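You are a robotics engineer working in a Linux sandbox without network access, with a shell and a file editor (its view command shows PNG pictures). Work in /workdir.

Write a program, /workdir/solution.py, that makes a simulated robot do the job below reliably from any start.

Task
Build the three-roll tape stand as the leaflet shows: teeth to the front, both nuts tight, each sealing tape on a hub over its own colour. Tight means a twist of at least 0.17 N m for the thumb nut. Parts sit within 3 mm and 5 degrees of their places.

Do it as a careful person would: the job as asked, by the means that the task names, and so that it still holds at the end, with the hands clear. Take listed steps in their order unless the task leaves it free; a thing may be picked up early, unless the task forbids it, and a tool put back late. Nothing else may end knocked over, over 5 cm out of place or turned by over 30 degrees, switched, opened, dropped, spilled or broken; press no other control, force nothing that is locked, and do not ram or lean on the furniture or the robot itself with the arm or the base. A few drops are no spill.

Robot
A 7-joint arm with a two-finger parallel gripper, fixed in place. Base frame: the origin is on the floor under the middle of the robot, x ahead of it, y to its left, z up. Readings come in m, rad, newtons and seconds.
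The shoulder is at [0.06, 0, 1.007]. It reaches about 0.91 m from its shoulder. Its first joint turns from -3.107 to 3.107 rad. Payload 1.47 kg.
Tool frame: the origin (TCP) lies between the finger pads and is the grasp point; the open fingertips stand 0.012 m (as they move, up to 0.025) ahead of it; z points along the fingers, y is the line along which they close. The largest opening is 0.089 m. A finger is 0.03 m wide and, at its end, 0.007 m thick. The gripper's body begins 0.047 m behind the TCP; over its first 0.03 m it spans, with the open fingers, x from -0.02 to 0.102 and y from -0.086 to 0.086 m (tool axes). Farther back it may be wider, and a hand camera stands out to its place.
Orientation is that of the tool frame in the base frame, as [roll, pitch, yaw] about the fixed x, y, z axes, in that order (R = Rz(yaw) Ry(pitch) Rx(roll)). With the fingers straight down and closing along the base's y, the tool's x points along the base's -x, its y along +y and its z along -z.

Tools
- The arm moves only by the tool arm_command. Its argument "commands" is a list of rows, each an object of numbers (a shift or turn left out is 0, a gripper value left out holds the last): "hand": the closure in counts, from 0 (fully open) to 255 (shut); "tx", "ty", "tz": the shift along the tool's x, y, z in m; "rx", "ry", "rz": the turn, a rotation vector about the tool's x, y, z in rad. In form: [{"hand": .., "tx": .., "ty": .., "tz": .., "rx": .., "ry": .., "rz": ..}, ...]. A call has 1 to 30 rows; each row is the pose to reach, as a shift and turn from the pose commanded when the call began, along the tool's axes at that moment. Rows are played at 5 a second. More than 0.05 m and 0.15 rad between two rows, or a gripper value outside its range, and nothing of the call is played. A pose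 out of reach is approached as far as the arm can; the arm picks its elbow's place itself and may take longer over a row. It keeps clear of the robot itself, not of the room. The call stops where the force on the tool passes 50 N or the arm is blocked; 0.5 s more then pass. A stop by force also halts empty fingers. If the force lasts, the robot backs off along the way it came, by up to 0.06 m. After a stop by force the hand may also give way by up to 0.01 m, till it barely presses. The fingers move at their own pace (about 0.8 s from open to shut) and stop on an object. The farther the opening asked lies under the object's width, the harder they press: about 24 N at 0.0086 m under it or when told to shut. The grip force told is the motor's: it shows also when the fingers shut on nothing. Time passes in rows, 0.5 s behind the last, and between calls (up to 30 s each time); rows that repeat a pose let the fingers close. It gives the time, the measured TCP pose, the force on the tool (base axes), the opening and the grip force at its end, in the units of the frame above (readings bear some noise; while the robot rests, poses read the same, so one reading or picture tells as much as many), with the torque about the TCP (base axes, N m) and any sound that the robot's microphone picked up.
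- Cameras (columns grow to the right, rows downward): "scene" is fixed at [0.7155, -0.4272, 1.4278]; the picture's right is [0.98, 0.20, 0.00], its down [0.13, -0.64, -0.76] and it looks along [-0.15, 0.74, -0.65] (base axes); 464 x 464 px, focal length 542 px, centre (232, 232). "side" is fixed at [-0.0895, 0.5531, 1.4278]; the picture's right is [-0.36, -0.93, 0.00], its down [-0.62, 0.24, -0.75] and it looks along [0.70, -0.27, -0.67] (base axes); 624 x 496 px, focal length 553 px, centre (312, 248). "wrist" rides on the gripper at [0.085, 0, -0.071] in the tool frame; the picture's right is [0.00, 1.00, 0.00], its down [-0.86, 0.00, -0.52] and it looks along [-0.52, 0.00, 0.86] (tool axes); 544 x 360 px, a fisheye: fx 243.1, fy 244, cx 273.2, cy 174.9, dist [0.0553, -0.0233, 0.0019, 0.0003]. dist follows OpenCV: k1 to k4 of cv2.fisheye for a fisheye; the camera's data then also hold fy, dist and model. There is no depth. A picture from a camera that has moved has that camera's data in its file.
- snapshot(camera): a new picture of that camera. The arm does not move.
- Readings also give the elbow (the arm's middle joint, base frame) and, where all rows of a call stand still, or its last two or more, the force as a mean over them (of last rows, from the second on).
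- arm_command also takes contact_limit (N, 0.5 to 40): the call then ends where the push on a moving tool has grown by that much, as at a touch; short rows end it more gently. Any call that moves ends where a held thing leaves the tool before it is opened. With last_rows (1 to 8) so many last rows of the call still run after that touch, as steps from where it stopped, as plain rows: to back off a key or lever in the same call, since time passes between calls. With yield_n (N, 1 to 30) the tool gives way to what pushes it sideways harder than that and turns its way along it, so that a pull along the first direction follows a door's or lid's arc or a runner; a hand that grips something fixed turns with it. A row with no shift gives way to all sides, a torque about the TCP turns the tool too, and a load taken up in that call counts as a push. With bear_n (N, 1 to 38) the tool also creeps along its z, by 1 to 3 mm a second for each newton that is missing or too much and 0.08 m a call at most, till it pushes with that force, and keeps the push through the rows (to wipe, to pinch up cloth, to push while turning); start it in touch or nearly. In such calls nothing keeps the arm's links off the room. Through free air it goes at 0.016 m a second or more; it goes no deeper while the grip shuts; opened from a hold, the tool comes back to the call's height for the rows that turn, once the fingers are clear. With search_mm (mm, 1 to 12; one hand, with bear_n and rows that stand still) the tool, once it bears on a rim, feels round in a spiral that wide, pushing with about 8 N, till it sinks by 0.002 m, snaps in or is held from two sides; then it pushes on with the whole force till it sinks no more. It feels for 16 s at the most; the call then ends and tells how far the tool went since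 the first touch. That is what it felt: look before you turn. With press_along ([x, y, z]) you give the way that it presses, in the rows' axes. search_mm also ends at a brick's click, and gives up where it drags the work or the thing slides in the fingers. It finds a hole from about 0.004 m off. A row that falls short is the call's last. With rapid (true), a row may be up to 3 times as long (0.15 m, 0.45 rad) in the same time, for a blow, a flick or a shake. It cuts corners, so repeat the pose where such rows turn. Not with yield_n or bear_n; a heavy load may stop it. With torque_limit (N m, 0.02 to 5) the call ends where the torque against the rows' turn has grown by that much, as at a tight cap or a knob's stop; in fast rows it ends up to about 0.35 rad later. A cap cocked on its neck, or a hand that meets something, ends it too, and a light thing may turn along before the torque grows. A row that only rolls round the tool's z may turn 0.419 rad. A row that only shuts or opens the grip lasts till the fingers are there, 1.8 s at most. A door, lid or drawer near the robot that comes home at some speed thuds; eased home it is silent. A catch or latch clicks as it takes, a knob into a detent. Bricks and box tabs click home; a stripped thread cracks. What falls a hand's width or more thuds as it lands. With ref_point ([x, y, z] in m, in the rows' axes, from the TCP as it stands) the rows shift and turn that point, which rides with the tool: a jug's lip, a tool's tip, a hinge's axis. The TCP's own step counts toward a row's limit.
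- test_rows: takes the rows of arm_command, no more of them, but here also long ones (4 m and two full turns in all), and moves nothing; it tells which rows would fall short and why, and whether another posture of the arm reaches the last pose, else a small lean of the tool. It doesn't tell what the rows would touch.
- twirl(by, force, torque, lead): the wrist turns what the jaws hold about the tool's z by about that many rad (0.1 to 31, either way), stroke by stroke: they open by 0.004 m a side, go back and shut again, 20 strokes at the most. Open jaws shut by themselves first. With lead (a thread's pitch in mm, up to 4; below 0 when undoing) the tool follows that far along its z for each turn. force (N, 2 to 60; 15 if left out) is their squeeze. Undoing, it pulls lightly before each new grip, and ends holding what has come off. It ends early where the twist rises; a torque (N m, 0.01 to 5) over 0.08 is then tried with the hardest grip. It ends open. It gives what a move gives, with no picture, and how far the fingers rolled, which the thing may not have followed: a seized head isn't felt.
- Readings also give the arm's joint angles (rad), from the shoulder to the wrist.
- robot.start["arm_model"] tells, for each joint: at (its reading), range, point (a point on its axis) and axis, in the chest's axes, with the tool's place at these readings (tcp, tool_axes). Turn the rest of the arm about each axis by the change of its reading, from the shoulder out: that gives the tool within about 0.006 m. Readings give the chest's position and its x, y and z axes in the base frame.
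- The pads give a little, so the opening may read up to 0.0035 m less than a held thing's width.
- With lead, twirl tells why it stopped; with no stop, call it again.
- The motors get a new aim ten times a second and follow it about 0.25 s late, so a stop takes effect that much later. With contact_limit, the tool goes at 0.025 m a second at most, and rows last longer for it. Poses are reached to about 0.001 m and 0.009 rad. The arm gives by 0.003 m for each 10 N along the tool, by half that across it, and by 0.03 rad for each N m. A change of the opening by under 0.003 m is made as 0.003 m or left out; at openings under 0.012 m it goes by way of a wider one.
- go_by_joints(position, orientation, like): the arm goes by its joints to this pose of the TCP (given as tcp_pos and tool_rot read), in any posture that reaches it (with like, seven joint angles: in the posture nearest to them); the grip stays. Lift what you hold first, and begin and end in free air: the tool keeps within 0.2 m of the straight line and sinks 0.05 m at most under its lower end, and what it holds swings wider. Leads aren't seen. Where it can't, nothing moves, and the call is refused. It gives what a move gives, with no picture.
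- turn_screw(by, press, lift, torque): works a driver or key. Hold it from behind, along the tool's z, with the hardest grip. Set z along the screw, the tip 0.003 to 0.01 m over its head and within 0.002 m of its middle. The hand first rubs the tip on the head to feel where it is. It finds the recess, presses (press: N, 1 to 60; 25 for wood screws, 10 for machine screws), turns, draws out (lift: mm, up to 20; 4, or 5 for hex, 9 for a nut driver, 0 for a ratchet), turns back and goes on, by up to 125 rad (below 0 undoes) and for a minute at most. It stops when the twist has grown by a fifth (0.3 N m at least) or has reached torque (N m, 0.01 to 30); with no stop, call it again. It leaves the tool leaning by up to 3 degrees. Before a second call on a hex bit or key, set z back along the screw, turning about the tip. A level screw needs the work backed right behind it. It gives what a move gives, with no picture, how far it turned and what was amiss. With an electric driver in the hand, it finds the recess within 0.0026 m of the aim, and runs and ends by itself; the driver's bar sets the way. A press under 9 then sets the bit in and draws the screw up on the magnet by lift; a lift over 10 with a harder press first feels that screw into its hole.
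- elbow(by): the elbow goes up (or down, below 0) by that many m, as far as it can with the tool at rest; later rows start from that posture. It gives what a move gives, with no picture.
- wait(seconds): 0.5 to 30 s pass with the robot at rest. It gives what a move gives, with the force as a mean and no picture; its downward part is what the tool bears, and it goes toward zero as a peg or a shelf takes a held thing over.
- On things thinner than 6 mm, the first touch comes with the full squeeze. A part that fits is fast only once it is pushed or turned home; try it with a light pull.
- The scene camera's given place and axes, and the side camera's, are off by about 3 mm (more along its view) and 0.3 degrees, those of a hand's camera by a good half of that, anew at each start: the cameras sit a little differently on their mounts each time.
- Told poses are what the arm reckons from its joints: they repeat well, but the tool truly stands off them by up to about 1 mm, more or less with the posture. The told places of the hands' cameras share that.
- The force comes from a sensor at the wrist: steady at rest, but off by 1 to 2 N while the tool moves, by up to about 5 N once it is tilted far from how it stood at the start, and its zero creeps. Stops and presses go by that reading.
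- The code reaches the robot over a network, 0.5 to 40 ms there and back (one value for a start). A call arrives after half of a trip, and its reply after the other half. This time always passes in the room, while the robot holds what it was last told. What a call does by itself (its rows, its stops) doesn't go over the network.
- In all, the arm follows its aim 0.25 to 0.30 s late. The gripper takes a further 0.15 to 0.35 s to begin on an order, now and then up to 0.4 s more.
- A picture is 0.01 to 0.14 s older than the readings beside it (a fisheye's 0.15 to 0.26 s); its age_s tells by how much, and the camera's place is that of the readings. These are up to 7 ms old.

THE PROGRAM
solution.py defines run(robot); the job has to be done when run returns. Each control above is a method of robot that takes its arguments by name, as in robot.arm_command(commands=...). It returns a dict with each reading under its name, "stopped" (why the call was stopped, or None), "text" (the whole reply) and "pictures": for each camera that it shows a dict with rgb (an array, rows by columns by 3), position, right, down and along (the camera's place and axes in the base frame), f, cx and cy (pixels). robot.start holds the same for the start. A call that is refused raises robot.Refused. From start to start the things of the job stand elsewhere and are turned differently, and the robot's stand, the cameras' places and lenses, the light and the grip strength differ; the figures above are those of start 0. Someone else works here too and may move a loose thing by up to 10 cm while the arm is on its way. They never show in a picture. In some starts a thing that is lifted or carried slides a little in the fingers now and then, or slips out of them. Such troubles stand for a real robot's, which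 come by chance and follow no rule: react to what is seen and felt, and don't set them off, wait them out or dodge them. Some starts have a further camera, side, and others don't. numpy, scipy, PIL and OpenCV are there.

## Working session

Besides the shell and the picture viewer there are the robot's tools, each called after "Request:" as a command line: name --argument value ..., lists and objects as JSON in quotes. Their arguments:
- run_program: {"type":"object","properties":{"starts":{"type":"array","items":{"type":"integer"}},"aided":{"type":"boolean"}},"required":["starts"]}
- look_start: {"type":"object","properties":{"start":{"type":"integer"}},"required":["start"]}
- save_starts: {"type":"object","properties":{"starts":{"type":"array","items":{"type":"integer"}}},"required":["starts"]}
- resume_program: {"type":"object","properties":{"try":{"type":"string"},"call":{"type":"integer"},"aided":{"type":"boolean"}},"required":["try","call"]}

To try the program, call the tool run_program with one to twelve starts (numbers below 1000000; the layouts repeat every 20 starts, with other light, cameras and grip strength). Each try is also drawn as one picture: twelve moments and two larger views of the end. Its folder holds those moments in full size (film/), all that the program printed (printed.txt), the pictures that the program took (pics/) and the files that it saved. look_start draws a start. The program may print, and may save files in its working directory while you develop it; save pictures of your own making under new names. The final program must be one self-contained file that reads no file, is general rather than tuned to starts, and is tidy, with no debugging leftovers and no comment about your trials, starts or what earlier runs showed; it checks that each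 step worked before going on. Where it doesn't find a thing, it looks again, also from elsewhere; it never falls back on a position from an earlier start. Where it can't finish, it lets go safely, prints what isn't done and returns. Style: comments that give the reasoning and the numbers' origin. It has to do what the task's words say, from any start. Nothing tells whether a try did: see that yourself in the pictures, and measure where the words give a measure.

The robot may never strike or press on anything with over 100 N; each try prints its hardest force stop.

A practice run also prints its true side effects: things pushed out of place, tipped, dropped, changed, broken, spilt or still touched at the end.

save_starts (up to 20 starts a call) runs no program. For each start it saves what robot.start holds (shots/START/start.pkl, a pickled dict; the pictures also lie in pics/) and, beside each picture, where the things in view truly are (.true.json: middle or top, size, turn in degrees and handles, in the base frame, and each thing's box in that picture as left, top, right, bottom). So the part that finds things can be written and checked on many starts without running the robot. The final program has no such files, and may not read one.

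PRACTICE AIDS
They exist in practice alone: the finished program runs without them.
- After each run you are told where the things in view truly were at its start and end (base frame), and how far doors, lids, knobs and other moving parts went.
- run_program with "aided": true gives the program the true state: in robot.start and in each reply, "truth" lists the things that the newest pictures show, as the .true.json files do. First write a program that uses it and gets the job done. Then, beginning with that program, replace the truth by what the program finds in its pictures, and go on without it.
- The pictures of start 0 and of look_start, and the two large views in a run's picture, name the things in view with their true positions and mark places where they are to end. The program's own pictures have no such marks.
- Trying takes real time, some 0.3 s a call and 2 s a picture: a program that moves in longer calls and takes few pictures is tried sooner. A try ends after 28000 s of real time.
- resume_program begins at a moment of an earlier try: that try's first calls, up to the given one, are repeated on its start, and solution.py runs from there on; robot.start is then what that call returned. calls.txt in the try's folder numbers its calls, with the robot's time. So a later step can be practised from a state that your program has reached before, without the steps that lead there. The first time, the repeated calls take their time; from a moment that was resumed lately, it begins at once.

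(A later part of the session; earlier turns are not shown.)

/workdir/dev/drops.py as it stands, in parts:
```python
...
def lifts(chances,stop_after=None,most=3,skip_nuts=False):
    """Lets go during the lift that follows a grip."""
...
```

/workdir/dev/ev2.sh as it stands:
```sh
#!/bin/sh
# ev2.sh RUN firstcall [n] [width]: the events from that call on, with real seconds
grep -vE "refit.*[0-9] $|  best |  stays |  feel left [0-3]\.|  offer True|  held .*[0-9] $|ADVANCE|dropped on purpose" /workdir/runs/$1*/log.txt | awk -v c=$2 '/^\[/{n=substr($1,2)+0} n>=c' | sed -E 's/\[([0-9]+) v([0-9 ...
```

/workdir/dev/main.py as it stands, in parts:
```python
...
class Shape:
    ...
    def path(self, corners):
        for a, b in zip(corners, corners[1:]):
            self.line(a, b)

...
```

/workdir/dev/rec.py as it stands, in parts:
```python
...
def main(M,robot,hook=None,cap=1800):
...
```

Request:
run_program --starts '[180,193,187,182,185,196,191,198]' --aided true

```text
start 180: the program ran to its end; ended at 996 s after 569 calls; force stops 0; side effects: none; picture: runs/043_start180/film.png
truly, at the start (base frame, m): tape stand base middle [0.628, 0.269, 0.769], turned 118.0 degrees; cheek plate middle [0.418, 0.555, 0.764], turned -36.0 degrees; cheek plate middle [0.447, 0.534, 0.764], turned -36.0 degrees; cheek plate middle [0.476, 0.513, 0.764], turned 144.0 degrees; cheek plate middle [0.505, 0.492, 0.764], turned -36.0 degrees; sealing tape middle [0.778, 0.061, 0.767], turned -51.0 degrees; roll hub middle [0.661, 0.062, 0.756], turned -51.0 degrees; sealing tape middle [0.847, 0.118, 0.767], turned -51.0 degrees; roll hub middle [0.731, 0.119, 0.756], turned -51.0 degrees; sealing tape middle [0.708, 0.004, 0.767], turned -51.0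 degrees; roll hub middle [0.801, 0.176, 0.756], turned -51.0 degrees; guide rod middle [0.352, 0.419, 0.75], turned -39.0 degrees; tear bar middle [0.321, 0.38, 0.754], turned -39.0 degrees; thumb nut middle [0.419, 0.197, 0.737], turned -133.0 degrees; thumb nut middle [0.599, 0.084, 0.737], turned -1.0 degrees; bar holder middle [0.335, 0.397, 0.74], turned -39.0 degrees
truly, at the end (base frame, m): tape stand base middle [0.628, 0.269, 0.769], turned 118.0 degrees; cheek plate middle [0.659, 0.214, 0.772], turned 118.0 degrees; cheek plate middle [0.639, 0.251, 0.772], turned 118.0 degrees; cheek plate middle [0.618, 0.288, 0.772], turned 118.0 degrees; cheek plate middle [0.598, 0.325, 0.772], turned 119.0 degrees; sealing tape middle [0.778, 0.061, 0.767], turned -51.0 degrees; roll hub middle [0.661, 0.062, 0.756], turned -51.0 degrees; sealing tape middle [0.847, 0.118, 0.767], turned -51.0 degrees; roll hub middle [0.731, 0.119, 0.756], turned -51.0 degrees; sealing tape middle [0.708, 0.004, 0.767], turned -51.0 degrees; roll hub middle [0.801, 0.176, 0.756], turned -51.0 degrees; guide rod middle [0.352, 0.419, 0.75], turned -39.0 degrees; tear bar middle [0.321, 0.38, 0.754], turned -39.0 degrees; thumb nut middle [0.419, 0.197, 0.737], turned -133.0 degrees; thumb nut middle [0.599, 0.084, 0.737], turned -1.0 degrees; tape stand leaflet middle [0.804, 0.465, 0.863], turned -47.0 degrees
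The tape stand is built.

start 193: the program ran to its end; ended at 1155 s after 677 calls; force stops 0; side effects: none; picture: runs/043_start193/film.png
truly, at the start (base frame, m): tape stand base middle [0.543, 0.347, 0.769], turned 44.0 degrees; cheek plate middle [0.307, 0.552, 0.764], turned -20.0 degrees; cheek plate middle [0.341, 0.54, 0.764], turned -20.0 degrees; cheek plate middle [0.374, 0.528, 0.764], turned 160.0 degrees; cheek plate middle [0.408, 0.516, 0.764], turned -20.0 degrees; sealing tape middle [0.686, 0.097, 0.767], turned -48.0 degrees; roll hub middle [0.569, 0.091, 0.756], turned -48.0 degrees; sealing tape middle [0.752, 0.157, 0.767], turned -48.0 degrees; roll hub middle [0.636, 0.151, 0.756], turned -48.0 degrees; sealing tape middle [0.619, 0.036, 0.767], turned -48.0 degrees; roll hub middle [0.702, 0.212, 0.756], turned -48.0 degrees; guide rod middle [0.226, 0.454, 0.75], turned -42.0 degrees; tear bar middle [0.193, 0.417, 0.754], turned -42.0 degrees; thumb nut middle [0.349, 0.35, 0.737], turned 171.0 degrees; thumb nut middle [0.436, 0.247, 0.737], turned 105.0 degrees; roll holder middle [0.667, 0.117, 0.742], turned -48.0 degrees
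truly, at the end (base frame, m): tape stand base middle [0.533, 0.308, 0.769], turned 113.0 degrees; cheek plate middle [0.559, 0.251, 0.772], turned 113.0 degrees; cheek plate middle [0.542, 0.289, 0.772], turned 113.0 degrees; cheek plate middle [0.525, 0.328, 0.772], turned 113.0 degrees; cheek plate middle [0.509, 0.367, 0.772], turned 113.0 degrees; sealing tape middle [0.686, 0.097, 0.767], turned -48.0 degrees; roll hub middle [0.569, 0.091, 0.756], turned -48.0 degrees; sealing tape middle [0.752, 0.157, 0.767], turned -48.0 degrees; roll hub middle [0.636, 0.151, 0.756], turned -48.0 degrees; sealing tape middle [0.619, 0.036, 0.767], turned -48.0 degrees; roll hub middle [0.702, 0.212, 0.756], turned -48.0 degrees; guide rod middle [0.226, 0.454, 0.75], turned -42.0 degrees; tear bar middle [0.193, 0.417, 0.754], turned -42.0 degrees; thumb nut middle [0.349, 0.35, 0.737], turned 171.0 degrees; thumb nut middle [0.433, 0.221, 0.737], turned 67.0 degrees; roll holder middle [0.667, 0.117, 0.742], turned -48.0 degrees
The tape stand is built.

start 187: the program ran to its end; ended at 868 s after 481 calls; force stops 0; side effects: none; picture: runs/043_start187/film.png
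truly, at the start (base frame, m): tape stand base middle [0.562, 0.301, 0.769], turned 132.0 degrees; cheek plate middle [0.362, 0.558, 0.764], turned -56.0 degrees; cheek plate middle [0.382, 0.528, 0.764], turned -56.0 degrees; cheek plate middle [0.403, 0.498, 0.764], turned 124.0 degrees; cheek plate middle [0.423, 0.469, 0.764], turned -56.0 degrees; sealing tape middle [0.7, 0.08, 0.767], turned -45.0 degrees; roll hub middle [0.584, 0.069, 0.756], turned -45.0 degrees; sealing tape middle [0.764, 0.143, 0.767], turned -45.0 degrees; roll hub middle [0.648, 0.132, 0.756], turned -45.0 degrees; sealing tape middle [0.636, 0.016, 0.767], turned -45.0 degrees; roll hub middle [0.711, 0.196, 0.756], turned -45.0 degrees; guide rod middle [0.296, 0.398, 0.75], turned -46.0 degrees; tear bar middle [0.261, 0.364, 0.754], turned -46.0 degrees; thumb nut middle [0.462, 0.218, 0.737], turned -163.0 degrees; thumb nut middle [0.409, 0.166, 0.737], turned -14.0 degrees; bar holder middle [0.276, 0.379, 0.74], turned -46.0 degrees
truly, at the end (base frame, m): tape stand base middle [0.562, 0.301, 0.769], turned 132.0 degrees; cheek plate middle [0.605, 0.255, 0.772], turned 132.0 degrees; cheek plate middle [0.576, 0.286, 0.772], turned 132.0 degrees; cheek plate middle [0.548, 0.317, 0.772], turned 133.0 degrees; cheek plate middle [0.519, 0.347, 0.772], turned 133.0 degrees; sealing tape middle [0.7, 0.08, 0.767], turned -45.0 degrees; roll hub middle [0.584, 0.069, 0.756], turned -45.0 degrees; sealing tape middle [0.764, 0.143, 0.767], turned -45.0 degrees; roll hub middle [0.648, 0.132, 0.756], turned -45.0 degrees; sealing tape middle [0.636, 0.016, 0.767], turned -45.0 degrees; roll hub middle [0.711, 0.196, 0.756], turned -45.0 degrees; guide rod middle [0.296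, 0.398, 0.75], turned -46.0 degrees; tear bar middle [0.261, 0.364, 0.754], turned -46.0 degrees; thumb nut middle [0.462, 0.218, 0.737], turned -163.0 degrees; thumb nut middle [0.409, 0.166, 0.737], turned -14.0 degrees; tape stand leaflet middle [0.676, 0.507, 0.863], turned -44.0 degrees
The tape stand is built.

start 182: the program ran to its end; ended at 798 s after 471 calls; force stops 0; side effects: none; picture: runs/043_start182/film.png
truly, at the start (base frame, m): tape stand base middle [0.578, 0.342, 0.769], turned -42.0 degrees; cheek plate middle [0.369, 0.579, 0.764], turned -49.0 degrees; cheek plate middle [0.393, 0.552, 0.764], turned -49.0 degrees; cheek plate middle [0.416, 0.524, 0.764], turned 131.0 degrees; cheek plate middle [0.44, 0.497, 0.764], turned -49.0 degrees; sealing tape middle [0.727, 0.146, 0.767], turned -38.0 degrees; roll hub middle [0.614, 0.12, 0.756], turned -38.0 degrees; sealing tape middle [0.782, 0.217, 0.767], turned -38.0 degrees; roll hub middle [0.669, 0.191, 0.756], turned -38.0 degrees; sealing tape middle [0.672, 0.074, 0.767], turned -38.0 degrees; roll hub middle [0.724, 0.262, 0.756], turned -38.0 degrees; guide rod middle [0.319, 0.384, 0.75], turned -47.0 degrees; tear bar middle [0.282, 0.35, 0.754], turned -47.0 degrees; thumb nut middle [0.513, 0.25, 0.737], turned 52.0 degrees; thumb nut middle [0.468, 0.227, 0.737], turned -58.0 degrees; bar holder middle [0.299, 0.365, 0.74], turned -47.0 degrees
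truly, at the end (base frame, m): tape stand base middle [0.566, 0.348, 0.769], turned -49.0 degrees; cheek plate middle [0.524, 0.395, 0.772], turned -49.0 degrees; cheek plate middle [0.552, 0.364, 0.772], turned -48.0 degrees; cheek plate middle [0.58, 0.332, 0.772], turned -48.0 degrees; cheek plate middle [0.608, 0.301, 0.772], turned -49.0 degrees; sealing tape middle [0.727, 0.146, 0.767], turned -38.0 degrees; roll hub middle [0.614, 0.12, 0.756], turned -38.0 degrees; sealing tape middle [0.782, 0.217, 0.767], turned -38.0 degrees; roll hub middle [0.669, 0.191, 0.756], turned -38.0 degrees; sealing tape middle [0.672, 0.074, 0.767], turned -38.0 degrees; roll hub middle [0.724, 0.262, 0.756], turned -38.0 degrees; guide rod middle [0.319, 0.384, 0.75], turned -47.0 degrees; tear bar middle [0.282, 0.35, 0.754], turned -47.0 degrees; thumb nut middle [0.513, 0.25, 0.737], turned 52.0 degrees; thumb nut middle [0.468, 0.227, 0.737], turned -58.0 degrees; tape stand leaflet middle [0.688, 0.586, 0.863], turned -38.0 degrees
The tape stand is built.

start 185: the program ran to its end; ended at 701 s after 408 calls; force stops 0; side effects: none; picture: runs/043_start185/film.png
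truly, at the start (base frame, m): tape stand base middle [0.553, 0.303, 0.769], turned 8.0 degrees; cheek plate middle [0.348, 0.529, 0.764], turned -35.0 degrees; cheek plate middle [0.378, 0.508, 0.764], turned -35.0 degrees; cheek plate middle [0.407, 0.487, 0.764], turned 145.0 degrees; cheek plate middle [0.436, 0.467, 0.764], turned -35.0 degrees; sealing tape middle [0.777, 0.089, 0.767], turned -43.0 degrees; roll hub middle [0.661, 0.074, 0.756], turned -43.0 degrees; sealing tape middle [0.838, 0.155, 0.767], turned -43.0 degrees; roll hub middle [0.722, 0.14, 0.756], turned -43.0 degrees; sealing tape middle [0.715, 0.024, 0.767], turned -43.0 degrees; roll hub middle [0.784, 0.206, 0.756], turned -43.0 degrees; guide rod middle [0.277, 0.39, 0.75], turned -59.0 degrees; tear bar middle [0.235, 0.365, 0.754], turned -59.0 degrees; thumb nut middle [0.406, 0.183, 0.737], turned 135.0 degrees; thumb nut middle [0.476, 0.109, 0.737], turned 93.0 degrees; bar holder middle [0.254, 0.376, 0.74], turned -59.0 degrees
truly, at the end (base frame, m): tape stand base middle [0.539, 0.299, 0.769], turned -27.0 degrees; cheek plate middle [0.483, 0.328, 0.772], turned -27.0 degrees; cheek plate middle [0.52, 0.308, 0.772], turned -27.0 degrees; cheek plate middle [0.557, 0.289, 0.772], turned -27.0 degrees; cheek plate middle [0.594, 0.27, 0.772], turned -27.0 degrees; sealing tape middle [0.777, 0.089, 0.767], turned -43.0 degrees; roll hub middle [0.661, 0.074, 0.756], turned -43.0 degrees; sealing tape middle [0.838, 0.155, 0.767], turned -43.0 degrees; roll hub middle [0.722, 0.14, 0.756], turned -43.0 degrees; sealing tape middle [0.715, 0.024, 0.767], turned -43.0 degrees; roll hub middle [0.784, 0.206, 0.756], turned -43.0 degrees; guide rod middle [0.277, 0.39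, 0.75], turned -59.0 degrees; tear bar middle [0.235, 0.365, 0.754], turned -59.0 degrees; thumb nut middle [0.406, 0.183, 0.737], turned 135.0 degrees; thumb nut middle [0.476, 0.109, 0.737], turned 93.0 degrees; cheek holder middle [0.393, 0.497, 0.737], turned -35.0 degrees
The tape stand is built.

start 196: the program ran to its end; ended at 969 s after 502 calls; force stops 0; side effects: none; picture: runs/043_start196/film.png
truly, at the start (base frame, m): tape stand base middle [0.431, 0.325, 0.769], turned -39.0 degrees; cheek plate middle [0.305, 0.564, 0.764], turned -45.0 degrees; cheek plate middle [0.33, 0.539, 0.764], turned -45.0 degrees; cheek plate middle [0.356, 0.513, 0.764], turned 135.0 degrees; cheek plate middle [0.381, 0.488, 0.764], turned -45.0 degrees; sealing tape middle [0.626, 0.088, 0.767], turned -43.0 degrees; roll hub middle [0.511, 0.072, 0.756], turned -43.0 degrees; sealing tape middle [0.687, 0.155, 0.767], turned -43.0 degrees; roll hub middle [0.572, 0.139, 0.756], turned -43.0 degrees; sealing tape middle [0.565, 0.022, 0.767], turned -43.0 degrees; roll hub middle [0.633, 0.205, 0.756], turned -43.0 degrees; guide rod middle [0.204, 0.437, 0.75], turned -51.0 degrees; tear bar middle [0.166, 0.406, 0.754], turned -51.0 degrees; thumb nut middle [0.29, 0.244, 0.737], turned -136.0 degrees; thumb nut middle [0.41, 0.13, 0.737], turned 34.0 degrees; cheek holder middle [0.343, 0.526, 0.737], turned -45.0 degrees
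truly, at the end (base frame, m): tape stand base middle [0.431, 0.325, 0.769], turned -39.0 degrees; cheek plate middle [0.382, 0.365, 0.772], turned -38.0 degrees; cheek plate middle [0.415, 0.339, 0.772], turned -39.0 degrees; cheek plate middle [0.48, 0.287, 0.772], turned -39.0 degrees; cheek plate middle [0.447, 0.313, 0.772], turned -39.0 degrees; sealing tape middle [0.626, 0.088, 0.767], turned -43.0 degrees; roll hub middle [0.511, 0.072, 0.756], turned -43.0 degrees; sealing tape middle [0.687, 0.155, 0.767], turned -43.0 degrees; roll hub middle [0.572, 0.139, 0.756], turned -43.0 degrees; sealing tape middle [0.565, 0.022, 0.767], turned -43.0 degrees; roll hub middle [0.633, 0.205, 0.756], turned -43.0 degrees; guide rod middle [0.204, 0.437, 0.75], turned -51.0 degrees; tear bar middle [0.166, 0.406, 0.754], turned -51.0 degrees; thumb nut middle [0.29, 0.244, 0.737], turned -136.0 degrees; thumb nut middle [0.41, 0.13, 0.737], turned 34.0 degrees; tape stand leaflet middle [0.682, 0.385, 0.863], turned -47.0 degrees
The tape stand is built.

start 191: the program ran to its end; ended at 769 s after 451 calls; force stops 0; side effects: none; picture: runs/043_start191/film.png
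truly, at the start (base frame, m): tape stand base middle [0.509, -0.191, 0.769], turned 128.0 degrees; cheek plate middle [0.567, 0.099, 0.764], turned -104.0 degrees; cheek plate middle [0.558, 0.064, 0.764], turned -104.0 degrees; cheek plate middle [0.549, 0.029, 0.764], turned 76.0 degrees; cheek plate middle [0.54, -0.005, 0.764], turned -104.0 degrees; sealing tape middle [0.47, -0.441, 0.767], turned -93.0 degrees; roll hub middle [0.384, -0.362, 0.756], turned -93.0 degrees; sealing tape middle [0.56, -0.446, 0.767], turned -93.0 degrees; roll hub middle [0.474, -0.367, 0.756], turned -93.0 degrees; sealing tape middle [0.38, -0.436, 0.767], turned -93.0 degrees; roll hub middle [0.564, -0.372, 0.756], turned -93.0 degrees; guide rod middle [0.35, 0.094, 0.75], turned -86.0 degrees; tear bar middle [0.301, 0.091, 0.754], turned -86.0 degrees; thumb nut middle [0.309, -0.06, 0.737], turned 130.0 degrees; thumb nut middle [0.353, -0.171, 0.737], turned -21.0 degrees; roll holder middle [0.472, -0.413, 0.742], turned -93.0 degrees
truly, at the end (base frame, m): tape stand base middle [0.509, -0.191, 0.769], turned 128.0 degrees; cheek plate middle [0.548, -0.241, 0.772], turned 128.0 degrees; cheek plate middle [0.521, -0.208, 0.772], turned 128.0 degrees; cheek plate middle [0.496, -0.175, 0.772], turned 128.0 degrees; cheek plate middle [0.47, -0.143, 0.772], turned 128.0 degrees; sealing tape middle [0.47, -0.441, 0.767], turned -93.0 degrees; roll hub middle [0.384, -0.362, 0.756], turned -93.0 degrees; sealing tape middle [0.56, -0.446, 0.767], turned -93.0 degrees; roll hub middle [0.474, -0.367, 0.756], turned -93.0 degrees; sealing tape middle [0.38, -0.436, 0.767], turned -93.0 degrees; roll hub middle [0.564, -0.372, 0.756], turned -93.0 degrees; guide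 rod middle [0.35, 0.094, 0.75], turned -86.0 degrees; tear bar middle [0.301, 0.091, 0.754], turned -86.0 degrees; thumb nut middle [0.309, -0.06, 0.737], turned 130.0 degrees; thumb nut middle [0.353, -0.171, 0.737], turned -21.0 degrees; roll holder middle [0.472, -0.413, 0.742], turned -93.0 degrees
truly, parts that move: teal mailer right inner wall turns from 90 (shut) to 0 (open) degrees: 0 at the start, 0 to 0 on the way, 0 at the end
The tape stand is built.

start 198: the program ran to its end; ended at 623 s after 360 calls; force stops 0; side effects: none; picture: runs/043_start198/film.png
truly, at the start (base frame, m): tape stand base middle [0.504, -0.195, 0.769], turned 29.0 degrees; cheek plate middle [0.518, 0.127, 0.764], turned -79.0 degrees; cheek plate middle [0.525, 0.092, 0.764], turned -79.0 degrees; cheek plate middle [0.532, 0.056, 0.764], turned 101.0 degrees; cheek plate middle [0.539, 0.021, 0.764], turned -79.0 degrees; sealing tape middle [0.439, -0.477, 0.767], turned -85.0 degrees; roll hub middle [0.343, -0.412, 0.756], turned -85.0 degrees; sealing tape middle [0.529, -0.469, 0.767], turned -85.0 degrees; roll hub middle [0.432, -0.404, 0.756], turned -85.0 degrees; sealing tape middle [0.349, -0.486, 0.767], turned -85.0 degrees; roll hub middle [0.522, -0.395, 0.756], turned -85.0 degrees; guide rod middle [0.379, 0.099, 0.75], turned -95.0 degrees; tear bar middle [0.329, 0.103, 0.754], turned -95.0 degrees; thumb nut middle [0.292, -0.215, 0.737], turned -66.0 degrees; thumb nut middle [0.323, -0.162, 0.737], turned -59.0 degrees; bar holder middle [0.351, 0.101, 0.74], turned -95.0 degrees
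truly, at the end (base frame, m): tape stand base middle [0.504, -0.195, 0.769], turned 29.0 degrees; cheek plate middle [0.449, -0.225, 0.772], turned 28.0 degrees; cheek plate middle [0.486, -0.205, 0.772], turned 28.0 degrees; cheek plate middle [0.522, -0.185, 0.772], turned 29.0 degrees; cheek plate middle [0.559, -0.165, 0.772], turned 29.0 degrees; sealing tape middle [0.439, -0.477, 0.767], turned -85.0 degrees; roll hub middle [0.343, -0.412, 0.756], turned -85.0 degrees; sealing tape middle [0.529, -0.469, 0.767], turned -85.0 degrees; roll hub middle [0.432, -0.404, 0.756], turned -85.0 degrees; sealing tape middle [0.349, -0.486, 0.767], turned -85.0 degrees; roll hub middle [0.522, -0.395, 0.756], turned -85.0 degrees; guide rod middle [0.379, 0.099, 0.75], turned -95.0 degrees; tear bar middle [0.329, 0.103, 0.754], turned -95.0 degrees; thumb nut middle [0.292, -0.215, 0.737], turned -66.0 degrees; thumb nut middle [0.323, -0.162, 0.737], turned -59.0 degrees; tape stand leaflet middle [0.793, -0.276, 0.863], turned -93.0 degrees
truly, parts that move: teal mailer right inner wall turns from 90 (shut) to 0 (open) degrees: 0 at the start, 0 to 0 on the way, 0 at the end
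The tape stand is built.
```

```bash
cd /workdir && cat > solution.py <<'E'
import sys; sys.path.insert(0,'/workdir/dev')
import rec,main,drops
def run(robot): rec.main(main,robot,drops.lifts({'roll hub':.5,'tape on its hub':.6,'thumb nut':.7,'guide rod':.5,'tear bar':.5},stop_after=['fitting'],most=6),cap=3600)
E
```

```text
(no output)
```

Request:
run_program --starts '[204,206,208,210,212,214,216,217]' --aided true

```text
start 204: the program ran to its end; ended at 2644 s after 1456 calls; force stops 0; side effects: none; picture: runs/044_start204/film.png
truly, at the start (base frame, m): tape stand base middle [0.554, 0.472, 0.769], turned -123.0 degrees; cheek plate middle [0.335, 0.681, 0.764], turned -37.0 degrees; cheek plate middle [0.363, 0.659, 0.764], turned -37.0 degrees; cheek plate middle [0.392, 0.638, 0.764], turned 143.0 degrees; cheek plate middle [0.421, 0.616, 0.764], turned -37.0 degrees; sealing tape middle [0.722, 0.182, 0.767], turned -42.0 degrees; roll hub middle [0.606, 0.165, 0.756], turned -42.0 degrees; sealing tape middle [0.782, 0.249, 0.767], turned -42.0 degrees; roll hub middle [0.667, 0.232, 0.756], turned -42.0 degrees; sealing tape middle [0.661, 0.115, 0.767], turned -42.0 degrees; roll hub middle [0.727, 0.299, 0.756], turned -42.0 degrees; guide rod middle [0.294, 0.532, 0.75], turned -50.0 degrees; tear bar middle [0.256, 0.501, 0.754], turned -50.0 degrees; thumb nut middle [0.404, 0.376, 0.737], turned 77.0 degrees; thumb nut middle [0.616, 0.35, 0.737], turned -32.0 degrees; roll holder middle [0.701, 0.201, 0.742], turned -42.0 degrees
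truly, at the end (base frame, m): tape stand base middle [0.518, 0.397, 0.769], turned -108.0 degrees; cheek plate middle [0.537, 0.457, 0.772], turned -108.0 degrees; cheek plate middle [0.524, 0.417, 0.772], turned -108.0 degrees; cheek plate middle [0.512, 0.377, 0.772], turned -108.0 degrees; cheek plate middle [0.499, 0.337, 0.772], turned -108.0 degrees; sealing tape middle [0.722, 0.182, 0.767], turned -49.0 degrees; roll hub middle [0.607, 0.165, 0.756], turned -42.0 degrees; sealing tape middle [0.782, 0.249, 0.767], turned -42.0 degrees; roll hub middle [0.522, 0.439, 0.773], turned -26.0 degrees; sealing tape middle [0.662, 0.115, 0.767], turned -42.0 degrees; roll hub middle [0.722, 0.181, 0.767], turned 93.0 degrees; guide rod middle [0.497, 0.405, 0.784], turned 72.0 degrees; tear bar middle [0.47, 0.413, 0.796], turned -108.0 degrees; thumb nut middle [0.498, 0.496, 0.808], turned -63.0 degrees; thumb nut middle [0.444, 0.329, 0.808], turned -98.0 degrees; bar holder middle [0.273, 0.515, 0.74], turned -50.0 degrees
Not done: fitting a guide rod, fitting a roll of tape, fitting a roll of tape, fitting a roll of tape

start 206: the program ran to its end; ended at 942 s after 701 calls; force stops 0; side effects: none; picture: runs/044_start206/film.png
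truly, at the start (base frame, m): tape stand base middle [0.519, 0.275, 0.769], turned -41.0 degrees; cheek plate middle [0.355, 0.523, 0.764], turned -48.0 degrees; cheek plate middle [0.379, 0.496, 0.764], turned -48.0 degrees; cheek plate middle [0.403, 0.469, 0.764], turned 132.0 degrees; cheek plate middle [0.427, 0.443, 0.764], turned -48.0 degrees; sealing tape middle [0.647, 0.043, 0.767], turned -44.0 degrees; roll hub middle [0.531, 0.029, 0.756], turned -44.0 degrees; sealing tape middle [0.709, 0.109, 0.767], turned -44.0 degrees; roll hub middle [0.593, 0.094, 0.756], turned -44.0 degrees; sealing tape middle [0.585, -0.022, 0.767], turned -44.0 degrees; roll hub middle [0.655, 0.16, 0.756], turned -44.0 degrees; guide rod middle [0.261, 0.36, 0.75], turned -73.0 degrees; tear bar middle [0.214, 0.345, 0.754], turned -73.0 degrees; thumb nut middle [0.332, 0.231, 0.737], turned -29.0 degrees; thumb nut middle [0.446, 0.166, 0.737], turned 9.0 degrees; roll holder middle [0.626, 0.063, 0.742], turned -44.0 degrees
truly, at the end (base frame, m): tape stand base middle [0.519, 0.275, 0.769], turned -40.0 degrees; cheek plate middle [0.471, 0.316, 0.772], turned -40.0 degrees; cheek plate middle [0.503, 0.289, 0.772], turned -40.0 degrees; cheek plate middle [0.535, 0.262, 0.772], turned -40.0 degrees; cheek plate middle [0.567, 0.235, 0.772], turned -41.0 degrees; sealing tape middle [0.501, 0.322, 0.789], turned 49.0 degrees; roll hub middle [0.565, 0.268, 0.79], turned 49.0 degrees; sealing tape middle [0.535, 0.294, 0.789], turned -130.0 degrees; roll hub middle [0.501, 0.322, 0.79], turned 49.0 degrees; sealing tape middle [0.565, 0.268, 0.789], turned 49.0 degrees; roll hub middle [0.534, 0.294, 0.79], turned -130.0 degrees; guide rod middle [0.504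, 0.259, 0.782], turned -40.0 degrees; tear bar middle [0.485, 0.237, 0.796], turned -41.0 degrees; thumb nut middle [0.553, 0.18, 0.808], turned -32.0 degrees; thumb nut middle [0.42, 0.294, 0.808], turned 164.0 degrees; roll holder middle [0.626, 0.063, 0.742], turned -44.0 degrees
The tape stand is built.

start 208: the program ran to its end; ended at 2496 s after 1430 calls; force stops 0; side effects: none; picture: runs/044_start208/film.png
truly, at the start (base frame, m): tape stand base middle [0.693, 0.268, 0.769], turned 157.0 degrees; cheek plate middle [0.439, 0.504, 0.764], turned -49.0 degrees; cheek plate middle [0.463, 0.477, 0.764], turned -49.0 degrees; cheek plate middle [0.487, 0.45, 0.764], turned 131.0 degrees; cheek plate middle [0.51, 0.422, 0.764], turned -49.0 degrees; sealing tape middle [0.829, 0.03, 0.767], turned -52.0 degrees; roll hub middle [0.713, 0.033, 0.756], turned -52.0 degrees; sealing tape middle [0.9, 0.085, 0.767], turned -52.0 degrees; roll hub middle [0.784, 0.088, 0.756], turned -52.0 degrees; sealing tape middle [0.758, -0.025, 0.767], turned -52.0 degrees; roll hub middle [0.855, 0.143, 0.756], turned -52.0 degrees; guide rod middle [0.395, 0.353, 0.75], turned -50.0 degrees; tear bar middle [0.357, 0.321, 0.754], turned -50.0 degrees; thumb nut middle [0.5, 0.219, 0.737], turned -22.0 degrees; thumb nut middle [0.534, 0.179, 0.737], turned 141.0 degrees; bar holder middle [0.374, 0.335, 0.74], turned -50.0 degrees
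truly, at the end (base frame, m): tape stand base middle [0.624, 0.244, 0.769], turned 121.0 degrees; cheek plate middle [0.656, 0.191, 0.772], turned 121.0 degrees; cheek plate middle [0.635, 0.227, 0.772], turned 121.0 degrees; cheek plate middle [0.613, 0.262, 0.772], turned 121.0 degrees; cheek plate middle [0.591, 0.3, 0.772], turned 121.0 degrees; sealing tape middle [0.624, 0.197, 0.789], turned 31.0 degrees; roll hub middle [0.604, 0.232, 0.79], turned -148.0 degrees; sealing tape middle [0.604, 0.232, 0.789], turned 32.0 degrees; roll hub middle [0.624, 0.197, 0.79], turned -149.0 degrees; sealing tape middle [0.758, -0.025, 0.767], turned -52.0 degrees; roll hub middle [0.581, 0.27, 0.796], turned 29.0 degrees; guide rod middle [0.643, 0.256, 0.782], turned -59.0 degrees; tear bar middle [0.668, 0.27, 0.796], turned 121.0 degrees; thumb nut middle [0.622, 0.346, 0.808], turned 45.0 degrees; thumb nut middle [0.712, 0.195, 0.808], turned -125.0 degrees; roll holder middle [0.812, 0.052, 0.742], turned -52.0 degrees
FAILED TimeoutError('real time cap')
TimeoutError: real time cap

start 210: the program ran to its end; ended at 1091 s after 782 calls; force stops 0; side effects: none; picture: runs/044_start210/film.png
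truly, at the start (base frame, m): tape stand base middle [0.428, 0.291, 0.769], turned -39.0 degrees; cheek plate middle [0.279, 0.528, 0.764], turned -41.0 degrees; cheek plate middle [0.306, 0.505, 0.764], turned -41.0 degrees; cheek plate middle [0.333, 0.481, 0.764], turned 139.0 degrees; cheek plate middle [0.361, 0.458, 0.764], turned -41.0 degrees; sealing tape middle [0.593, 0.078, 0.767], turned -39.0 degrees; roll hub middle [0.479, 0.056, 0.756], turned -39.0 degrees; sealing tape middle [0.65, 0.148, 0.767], turned -39.0 degrees; roll hub middle [0.536, 0.125, 0.756], turned -39.0 degrees; sealing tape middle [0.536, 0.009, 0.767], turned -39.0 degrees; roll hub middle [0.593, 0.195, 0.756], turned -39.0 degrees; guide rod middle [0.177, 0.428, 0.75], turned -32.0 degrees; tear bar middle [0.151, 0.386, 0.754], turned -32.0 degrees; thumb nut middle [0.343, 0.148, 0.737], turned 78.0 degrees; thumb nut middle [0.406, 0.152, 0.737], turned 149.0 degrees; roll holder middle [0.571, 0.096, 0.742], turned -39.0 degrees
truly, at the end (base frame, m): tape stand base middle [0.428, 0.291, 0.769], turned -39.0 degrees; cheek plate middle [0.379, 0.331, 0.772], turned -39.0 degrees; cheek plate middle [0.412, 0.304, 0.772], turned -39.0 degrees; cheek plate middle [0.445, 0.277, 0.772], turned -39.0 degrees; cheek plate middle [0.477, 0.251, 0.772], turned -39.0 degrees; sealing tape middle [0.41, 0.337, 0.789], turned -129.0 degrees; roll hub middle [0.476, 0.283, 0.79], turned -130.0 degrees; sealing tape middle [0.443, 0.31, 0.789], turned -129.0 degrees; roll hub middle [0.409, 0.338, 0.79], turned 51.0 degrees; sealing tape middle [0.476, 0.283, 0.789], turned 50.0 degrees; roll hub middle [0.443, 0.31, 0.79], turned 51.0 degrees; guide rod middle [0.413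, 0.275, 0.782], turned -39.0 degrees; tear bar middle [0.396, 0.253, 0.796], turned -39.0 degrees; thumb nut middle [0.328, 0.307, 0.808], turned -71.0 degrees; thumb nut middle [0.465, 0.196, 0.808], turned -119.0 degrees; cheek holder middle [0.32, 0.493, 0.737], turned -41.0 degrees
The tape stand is built.

start 212: the program ran to its end; ended at 1024 s after 767 calls; force stops 0; side effects: none; picture: runs/044_start212/film.png
truly, at the start (base frame, m): tape stand base middle [0.5, 0.292, 0.769], turned 159.0 degrees; cheek plate middle [0.28, 0.545, 0.764], turned -49.0 degrees; cheek plate middle [0.304, 0.518, 0.764], turned -49.0 degrees; cheek plate middle [0.328, 0.491, 0.764], turned 131.0 degrees; cheek plate middle [0.351, 0.464, 0.764], turned -49.0 degrees; sealing tape middle [0.62, 0.03, 0.767], turned -50.0 degrees; roll hub middle [0.504, 0.029, 0.756], turned -50.0 degrees; sealing tape middle [0.689, 0.087, 0.767], turned -50.0 degrees; roll hub middle [0.573, 0.087, 0.756], turned -50.0 degrees; sealing tape middle [0.551, -0.028, 0.767], turned -50.0 degrees; roll hub middle [0.642, 0.144, 0.756], turned -50.0 degrees; guide rod middle [0.212, 0.416, 0.75], turned -49.0 degrees; tear bar middle [0.175, 0.384, 0.754], turned -49.0 degrees; thumb nut middle [0.293, 0.225, 0.737], turned 117.0 degrees; thumb nut middle [0.421, 0.171, 0.737], turned 76.0 degrees; bar holder middle [0.191, 0.398, 0.74], turned -49.0 degrees
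truly, at the end (base frame, m): tape stand base middle [0.5, 0.292, 0.769], turned 159.0 degrees; cheek plate middle [0.559, 0.27, 0.772], turned 159.0 degrees; cheek plate middle [0.52, 0.285, 0.772], turned 159.0 degrees; cheek plate middle [0.48, 0.299, 0.772], turned 159.0 degrees; cheek plate middle [0.441, 0.314, 0.772], turned 159.0 degrees; sealing tape middle [0.533, 0.254, 0.789], turned 69.0 degrees; roll hub middle [0.452, 0.284, 0.79], turned 69.0 degrees; sealing tape middle [0.492, 0.27, 0.789], turned 70.0 degrees; roll hub middle [0.533, 0.254, 0.79], turned -111.0 degrees; sealing tape middle [0.452, 0.285, 0.789], turned 69.0 degrees; roll hub middle [0.492, 0.269, 0.79], turned -110.0 degrees; guide rod middle [0.51, 0.312, 0.782], turned -21.0 degrees; tear bar middle [0.518, 0.339, 0.796], turned 159.0 degrees; thumb nut middle [0.435, 0.37, 0.808], turned -148.0 degrees; thumb nut middle [0.6, 0.307, 0.808], turned 98.0 degrees; tape stand leaflet middle [0.659, 0.479, 0.863], turned -48.0 degrees
The tape stand is built.

start 214: the program ran to its end; ended at 1169 s after 805 calls; force stops 0; side effects: none; picture: runs/044_start214/film.png
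truly, at the start (base frame, m): tape stand base middle [0.568, 0.231, 0.769], turned -55.0 degrees; cheek plate middle [0.414, 0.479, 0.764], turned -38.0 degrees; cheek plate middle [0.442, 0.457, 0.764], turned -38.0 degrees; cheek plate middle [0.47, 0.434, 0.764], turned 142.0 degrees; cheek plate middle [0.499, 0.412, 0.764], turned -38.0 degrees; sealing tape middle [0.764, 0.083, 0.767], turned -46.0 degrees; roll hub middle [0.648, 0.074, 0.756], turned -46.0 degrees; sealing tape middle [0.829, 0.145, 0.767], turned -46.0 degrees; roll hub middle [0.712, 0.136, 0.756], turned -46.0 degrees; sealing tape middle [0.699, 0.021, 0.767], turned -46.0 degrees; roll hub middle [0.777, 0.199, 0.756], turned -46.0 degrees; guide rod middle [0.324, 0.371, 0.75], turned -54.0 degrees; tear bar middle [0.284, 0.342, 0.754], turned -54.0 degrees; thumb nut middle [0.491, 0.076, 0.737], turned 58.0 degrees; thumb nut middle [0.55, 0.061, 0.737], turned -45.0 degrees; bar holder middle [0.302, 0.355, 0.74], turned -54.0 degrees
truly, at the end (base frame, m): tape stand base middle [0.568, 0.231, 0.769], turned -54.0 degrees; cheek plate middle [0.531, 0.282, 0.772], turned -54.0 degrees; cheek plate middle [0.556, 0.248, 0.772], turned -54.0 degrees; cheek plate middle [0.58, 0.214, 0.772], turned -54.0 degrees; cheek plate middle [0.604, 0.18, 0.772], turned -54.0 degrees; sealing tape middle [0.562, 0.28, 0.789], turned -142.0 degrees; roll hub middle [0.612, 0.21, 0.79], turned -144.0 degrees; sealing tape middle [0.587, 0.244, 0.789], turned -144.0 degrees; roll hub middle [0.562, 0.28, 0.79], turned -143.0 degrees; sealing tape middle [0.612, 0.21, 0.789], turned -144.0 degrees; roll hub middle [0.587, 0.244, 0.79], turned -145.0 degrees; guide rod middle [0.549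, 0.219, 0.782], turned 126.0 degrees; tear bar middle [0.527, 0.202, 0.796], turned -54.0 degrees; thumb nut middle [0.476, 0.273, 0.808], turned 162.0 degrees; thumb nut middle [0.578, 0.13, 0.808], turned -89.0 degrees; roll holder middle [0.745, 0.103, 0.742], turned -46.0 degrees
The tape stand is built.

start 216: the program ran to its end; ended at 1633 s after 1130 calls; force stops 0; side effects: none; picture: runs/044_start216/film.png
truly, at the start (base frame, m): tape stand base middle [0.431, 0.325, 0.769], turned -39.0 degrees; cheek plate middle [0.305, 0.564, 0.764], turned -45.0 degrees; cheek plate middle [0.33, 0.539, 0.764], turned -45.0 degrees; cheek plate middle [0.356, 0.513, 0.764], turned 135.0 degrees; cheek plate middle [0.381, 0.488, 0.764], turned -45.0 degrees; sealing tape middle [0.626, 0.088, 0.767], turned -43.0 degrees; roll hub middle [0.511, 0.072, 0.756], turned -43.0 degrees; sealing tape middle [0.687, 0.155, 0.767], turned -43.0 degrees; roll hub middle [0.572, 0.139, 0.756], turned -43.0 degrees; sealing tape middle [0.565, 0.022, 0.767], turned -43.0 degrees; roll hub middle [0.633, 0.205, 0.756], turned -43.0 degrees; guide rod middle [0.204, 0.437, 0.75], turned -51.0 degrees; tear bar middle [0.166, 0.406, 0.754], turned -51.0 degrees; thumb nut middle [0.29, 0.244, 0.737], turned -136.0 degrees; thumb nut middle [0.41, 0.13, 0.737], turned 34.0 degrees; roll holder middle [0.606, 0.107, 0.742], turned -43.0 degrees
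truly, at the end (base frame, m): tape stand base middle [0.431, 0.325, 0.769], turned -39.0 degrees; cheek plate middle [0.381, 0.365, 0.772], turned -39.0 degrees; cheek plate middle [0.414, 0.339, 0.772], turned -39.0 degrees; cheek plate middle [0.448, 0.312, 0.772], turned -39.0 degrees; cheek plate middle [0.48, 0.286, 0.772], turned -39.0 degrees; sealing tape middle [0.412, 0.37, 0.789], turned 52.0 degrees; roll hub middle [0.479, 0.318, 0.79], turned -129.0 degrees; sealing tape middle [0.446, 0.344, 0.789], turned -129.0 degrees; roll hub middle [0.412, 0.37, 0.79], turned 53.0 degrees; sealing tape middle [0.479, 0.318, 0.789], turned 51.0 degrees; roll hub middle [0.446, 0.344, 0.79], turned 51.0 degrees; guide rod middle [0.415, 0.309, 0.782], turned -39.0 degrees; tear bar middle [0.399, 0.287, 0.796], turned -39.0 degrees; thumb nut middle [0.331, 0.341, 0.808], turned -8.0 degrees; thumb nut middle [0.468, 0.231, 0.808], turned 71.0 degrees; tape stand leaflet middle [0.682, 0.385, 0.863], turned -47.0 degrees
The tape stand is built.

start 217: the program ran to its end; ended at 1167 s after 855 calls; force stops 0; side effects: none; picture: runs/044_start217/film.png
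truly, at the start (base frame, m): tape stand base middle [0.523, 0.293, 0.769], turned -39.0 degrees; cheek plate middle [0.329, 0.545, 0.764], turned -52.0 degrees; cheek plate middle [0.351, 0.517, 0.764], turned -52.0 degrees; cheek plate middle [0.373, 0.489, 0.764], turned 128.0 degrees; cheek plate middle [0.395, 0.46, 0.764], turned -52.0 degrees; sealing tape middle [0.704, 0.098, 0.767], turned -50.0 degrees; roll hub middle [0.588, 0.096, 0.756], turned -50.0 degrees; sealing tape middle [0.773, 0.157, 0.767], turned -50.0 degrees; roll hub middle [0.656, 0.155, 0.756], turned -50.0 degrees; sealing tape middle [0.636, 0.04, 0.767], turned -50.0 degrees; roll hub middle [0.725, 0.213, 0.756], turned -50.0 degrees; guide rod middle [0.239, 0.405, 0.75], turned -42.0 degrees; tear bar middle [0.206, 0.369, 0.754], turned -42.0 degrees; thumb nut middle [0.353, 0.232, 0.737], turned -159.0 degrees; thumb nut middle [0.474, 0.151, 0.737], turned -26.0 degrees; bar holder middle [0.221, 0.385, 0.74], turned -42.0 degrees
truly, at the end (base frame, m): tape stand base middle [0.523, 0.294, 0.769], turned -39.0 degrees; cheek plate middle [0.474, 0.333, 0.772], turned -39.0 degrees; cheek plate middle [0.507, 0.307, 0.772], turned -39.0 degrees; cheek plate middle [0.54, 0.28, 0.772], turned -39.0 degrees; cheek plate middle [0.572, 0.254, 0.772], turned -39.0 degrees; sealing tape middle [0.504, 0.34, 0.789], turned -128.0 degrees; roll hub middle [0.571, 0.286, 0.79], turned 51.0 degrees; sealing tape middle [0.539, 0.312, 0.789], turned -129.0 degrees; roll hub middle [0.504, 0.34, 0.79], turned -128.0 degrees; sealing tape middle [0.571, 0.286, 0.789], turned -129.0 degrees; roll hub middle [0.539, 0.312, 0.79], turned -129.0 degrees; guide rod middle [0.508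, 0.278, 0.782], turned -39.0 degrees; tear bar middle [0.491, 0.255, 0.796], turned -39.0 degrees; thumb nut middle [0.56, 0.199, 0.808], turned -154.0 degrees; thumb nut middle [0.423, 0.31, 0.808], turned 87.0 degrees; tape stand leaflet middle [0.707, 0.471, 0.863], turned -46.0 degrees
The tape stand is built.
```

```bash
cd /workdir && cp old/v3.py solution.py; grep -c DROP runs/044*/log.txt; grep -E "DROP" runs/044_start204/log.txt | cut -c1-120; echo; grep -E "DROP" runs/044_start208/log.txt | cut -c1-120; tail -3 runs/044_start204/log.txt | cut -c1-200
```

```text
runs/044_start204/log.txt:6
runs/044_start206/log.txt:3
runs/044_start208/log.txt:4
runs/044_start210/log.txt:5
runs/044_start212/log.txt:3
runs/044_start214/log.txt:5
runs/044_start216/log.txt:6
runs/044_start217/log.txt:5
[256 v44 439s] DROP guide rod h 66
[395 v67 583s] DROP thumb nut h 55
[506 v86 772s] DROP roll hub h 31
[684 v116 999s] DROP tape on its hub h 57
[907 v154 1432s] DROP roll hub h 66
[955 v162 1569s] DROP roll hub h 81

[361 v60 535s] DROP thumb nut h 67
[524 v85 848s] DROP thumb nut h 32
[828 v137 1309s] DROP tape on its hub h 86
[986 v162 1552s] DROP roll hub h 40
[1455 v249 2548s] RAKE guide rod False [497. 407. 784.] [0. 0. 0.]
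Trying again: the guide rod can't be taken where it lies
Not done: fitting a guide rod, fitting a roll of tape, fitting a roll of tape, fitting a roll of tape
```

```bash
cd /workdir && sh dev/ev2.sh 044_start204 684 75 135
```

```text
684 v116 999s DROP tape on its hub h 57
702 v119 1019s spy 26 r 120 roll holder [701 202 730] up [0, 0, 1] 0.71 err [-0 1 0] tilt 0
702 v119 1020s GONE sealing tape 3 0.09/0.11 [-1 0 4 -1 68 0] err [ 1 3 98] tilt 0
702 v119 1028s spy 27 r 160 sealing tape [721 180 766] up [0, 0, 1] 0.57 err [ 0 1 -1] tilt 0
702 v119 1028s tape is tape on its hub [721 180 766] [-0 -0 1]
703 v119 1032s choose tape on its hub ('cost 0.6 w58 lean 60/-30 room 1.7', [555, 431, 788], [-1, 0, 0])
738 v125 1075s GONE tape on its hub 1 0.48/0.60 [ 1 1 0 -14 71 0] err [-1 -0 1] tilt 95
755 v128 1096s spy 28 r 120 base [519 397 730] up [0, 0, 1] 0.56 err [1 0 0] tilt 0
755 v128 1097s GONE cheek plate 3 0.21/0.29 [ 3 1 0 6 -12 41] err [-0 3 -0] tilt 6
755 v128 1098s GONE sealing tape 3 0.42/0.59 [ 2 0 -1 -6 78 0] err [-1 -0 1] tilt 95
755 v128 1105s spy 29 r 160 sealing tape [555 430 788] up [-1, 0, 09] 0.53 err [-0 0 -0] tilt 95
755 v128 1106s tape is tape on its hub [555 430 788] [-1 0 -0.1]
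771 v131 1130s spy 30 r 120 base [519 397 730] up [0, 0, 1] 0.61 err [1 0 0] tilt 0
771 v131 1132s GONE cheek plate 3 0.25/0.63 [ 0 1 0 0 90 -1] err [-0 3 -0] tilt 6
771 v131 1175s spy 31 r 160 cheek plate [526 417 744] up [-0.1, 0, 0.99] 0.56 err [-0 1 0] tilt 6
772 v131 1188s choose tape on its hub ('cost 0.3 w58 lean 50/-45 room -0.7', [722, 182, 767], [0, 0, 1])
 STOP 784 arm_command stopped in row 4: the held thing left the tool; the commanded pose is now the measured one
Trying again: the arm was stopped: stopped in row 4: the held thing left the tool; the commanded pose is now the measured one
802 v136 1222s spy 32 r 120 base [519 397 730] up [0, 0, 1] 0.54 err [1 0 0] tilt 0
802 v136 1223s GONE cheek plate 3 0.15/0.27 [ -2 -1 1 -14 -43 -2] err [-0 -1 0] tilt 1
802 v136 1224s GONE sealing tape 3 0.09/0.13 [ 3 1 -1 -23 33 0] err [ 3 9 63] tilt 152
802 v136 1230s spy 33 r 160 sealing tape [552 420 811] up [-0.49, 0, 0.87] 0.62 err [ 0 0 -1] tilt 152
802 v136 1230s tape is sealing tape [552 420 811] [-0.5 -0 0.9]
818 v139 1253s spy 34 r 120 base [519 397 730] up [0, 0, 1] 0.65 err [1 0 0] tilt 0
818 v139 1255s GONE cheek plate 3 0.24/0.63 [ 0 -1 0 -12 -83 4] err [-0 -1 0] tilt 1
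818 v139 1295s spy 35 r 160 cheek plate [525 417 744] up [0, 0, 1] 0.54 err [ 0 1 -0] tilt 1
819 v139 1311s choose sealing tape ('cost 0.0 w58 lean 1/30 room 2.4', [722, 182, 767], [0, 0, -1])
860 v146 1352s spy 36 r 120 roll holder [701 202 730] up [0, 0, 1] 0.70 err [-0 1 0] tilt 0
860 v146 1352s tape is sealing tape [722 182 767] [-0 0 -1]
876 v149 1368s spy 37 r 120 roll holder [701 202 730] up [0, 0, 1] 0.75 err [-0 1 0] tilt 0
876 v149 1368s tape is sealing tape [722 182 767] [-0 0 -1]
891 v152 1388s spy 38 r 120 base [518 397 730] up [0, 0, 1] 0.63 err [0 0 0] tilt 0
891 v152 1390s GONE roll hub 3 0.14/0.16 [ -3 2 8 -28 -16 0] err [ 4 9 -3] tilt 180
891 v152 1395s spy 39 r 160 roll hub [548 412 813] up [0, 0, -1] 0.55 err [ 0 1 -1] tilt 180
892 v152 1417s choose roll hub ('cost 0.3 w24 lean -45/53 room 2.9', [544, 219, 743], [-1, 0, 0.1])
907 v154 1432s DROP roll hub h 66
924 v157 1446s spy 40 r 120 roll holder [701 202 730] up [0, 0, 1] 0.76 err [-0 1 0] tilt 0
924 v157 1447s tape is sealing tape [722 182 767] [-0 0 -1]
939 v160 1468s spy 41 r 120 base [518 397 730] up [0, 0, 1] 0.63 err [0 0 0] tilt 0
939 v160 1470s GONE roll hub 3 0.07/0.11 [ -1 -1 -3 10 -34 0] err [ 20 -25 105] tilt 137
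939 v160 1475s spy 42 r 160 roll hub [525 437 774] up [-0.62, 0, -0.78] 0.43 err [-3 1 -1] tilt 137
940 v160 1482s choose roll hub None
940 v160 1483s choose roll hub None
940 v160 1493s choose roll hub None
940 v160 1509s choose roll hub None
940 v160 1511s choose roll hub None
940 v160 1514s choose roll hub None
940 v160 1515s choose roll hub None
940 v160 1526s choose roll hub None
940 v160 1545s choose roll hub None
940 v160 1547s choose roll hub None
940 v160 1549s choose roll hub ('cost 0.0 w31 lean 30/30 room 10.3', [722, 182, 767], [0, 0, 1])
955 v162 1569s DROP roll hub h 81
957 v162 1572s choose roll hub None
957 v162 1574s choose roll hub None
957 v162 1584s choose roll hub None
957 v162 1599s choose roll hub None
957 v162 1601s choose roll hub None
972 v165 1623s spy 43 r 120 roll holder [701 202 730] up [0, 0, 1] 0.75 err [-0 1 0] tilt 0
972 v165 1624s tape is sealing tape [722 182 767] [0 0 1]
987 v168 1639s spy 44 r 120 roll holder [701 201 730] up [0, 0, 1] 0.76 err [-0 0 0] tilt 0
987 v168 1640s GONE roll hub 3 0.06/0.12 [ 2 -1 6 -10 -4 0] err [ 0 1 109] tilt 0
987 v168 1646s spy 45 r 160 roll hub [727 300 756] up [0, 0, 1] 0.72 err [-0 1 0] tilt 0
988 v168 1650s choose roll hub None
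988 v168 1652s choose roll hub None
988 v168 1663s choose roll hub None
988 v168 1678s choose roll hub None
988 v168 1680s choose roll hub None
988 v168 1681s choose roll hub ('cost 0.0 w31 lean 30/30 room 10.0', [722, 182, 766], [0, 0, 1])
1016 v173 1713s feel left 14.6 calls 2 [ 0.4 -1 -2.8]
1022 v174 1719s choose roll hub None
1022 v174 1721s choose roll hub None
1022 v174 1730s choose roll hub None
1022 v174 1744s choose roll hub None
1022 v174 1746s choose roll hub None
```

```bash
cd /workdir && sh dev/ev2.sh 044_start208 828 50 135
```

```text
828 v137 1309s DROP tape on its hub h 86
847 v140 1323s spy 26 r 120 roll holder [811 52 730] up [0, 0, 1] 0.66 err [-1 0 1] tilt 0
847 v140 1324s GONE sealing tape 3 0.05/0.05 [0 0 0 0 3 0] err [-1 2 99] tilt 0
847 v140 1329s spy 27 r 160 sealing tape [900 82 767] up [0, 0, 1] 0.54 err [-0 0 0] tilt 0
847 v140 1329s tape is tape on its hub [900 82 767] [-0 0 1]
848 v140 1332s choose tape on its hub ('cost 0.0 w58 lean 60/-30 room 3.5', [603, 232, 789], [-1, 0, 0])
876 v145 1360s feel left 19.3 calls 2 [-0.3 2.1 0.1]
876 v145 1360s offer False [-17.5 -1.7 3 -5.8 -7.9 -4.6]
Trying again: the arm fell short
903 v148 1387s feel left 11.1 calls 2 [0.2 0.1 0.9]
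923 v151 1401s spy 28 r 120 roll holder [811 52 730] up [0, 0, 1] 0.65 err [-1 0 1] tilt 0
923 v151 1402s GONE sealing tape 3 0.07/0.16 [ -2 1 -6 -15 -180 -1] err [10 5 0] tilt 0
923 v151 1407s spy 29 r 160 sealing tape [889 81 767] up [0, 0, 1] 0.74 err [-0 1 0] tilt 0
923 v151 1407s tape is sealing tape [889 81 767] [-0 -0 1]
939 v154 1421s spy 30 r 120 roll holder [811 52 730] up [0, 0, 1] 0.72 err [-1 0 1] tilt 0
939 v154 1422s tape is sealing tape [889 81 767] [-0 -0 1]
954 v157 1437s spy 31 r 120 roll holder [811 52 730] up [0, 0, 1] 0.72 err [-1 0 1] tilt 0
954 v157 1442s spy 32 r 160 roll hub [768 -29 760] up [-0.67, 0, 0.74] 0.43 err [ 56 -62 4] tilt 0
969 v160 1455s spy 33 r 120 roll holder [811 52 730] up [0, 0, 1] 0.73 err [-1 0 1] tilt 0
969 v160 1460s spy 34 r 100 roll hub [769 -26 761] up [-0.67, 0, 0.74] 0.53 err [ 57 -59 5] tilt 0
970 v160 1462s choose roll hub None
970 v160 1469s choose roll hub None
970 v160 1476s choose roll hub None
970 v160 1492s choose roll hub None
970 v160 1521s choose roll hub None
970 v160 1527s choose roll hub None
970 v160 1528s choose roll hub None
970 v160 1531s choose roll hub ('cost 0.5 w31 lean 45/45 room 10.7', [889, 81, 768], [0, 0, 1])
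986 v162 1552s DROP roll hub h 40
1004 v165 1564s spy 35 r 120 roll holder [811 52 730] up [0, 0, 1] 0.73 err [-1 -0 1] tilt 0
1004 v165 1565s tape is sealing tape [889 81 767] [0 0 1]
1019 v168 1580s spy 36 r 120 roll holder [811 52 730] up [0, 0, 1] 0.71 err [-1 0 1] tilt 0
1019 v168 1581s GONE roll hub 3 0.07/0.08 [ 0 -2 13 43 7 0] err [ 18 17 107] tilt 82
1019 v168 1586s spy 37 r 160 roll hub [695 19 758] up [-0.99, 0, 0.14] 0.53 err [-0 0 0] tilt 82
1020 v168 1589s choose roll hub None
1020 v168 1591s choose roll hub ('cost 1.0 w31 lean -22/60 room 7.1', [888, 81, 767], [0, 0, 1])
1048 v173 1616s feel left 12.7 calls 2 [ 0.7 -0.8 1 ]
1054 v174 1620s choose tape on its hub ('cost 0.3 w58 lean 60/-30 room 2.8', [603, 232, 790], [-1, 0, 0])
1088 v180 1650s choose roll hub None
1088 v180 1656s choose roll hub None
1088 v180 1663s choose roll hub None
1088 v180 1677s choose roll hub None
1088 v180 1701s choose roll hub None
1088 v180 1707s choose roll hub None
1088 v180 1722s RAKE roll hub False [769 -26 761] [0 0 0]
1088 v180 1723s choose roll hub None
1088 v180 1729s choose roll hub None
1088 v180 1735s choose roll hub None
1088 v180 1750s choose roll hub None
1088 v180 1774s choose roll hub None
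```

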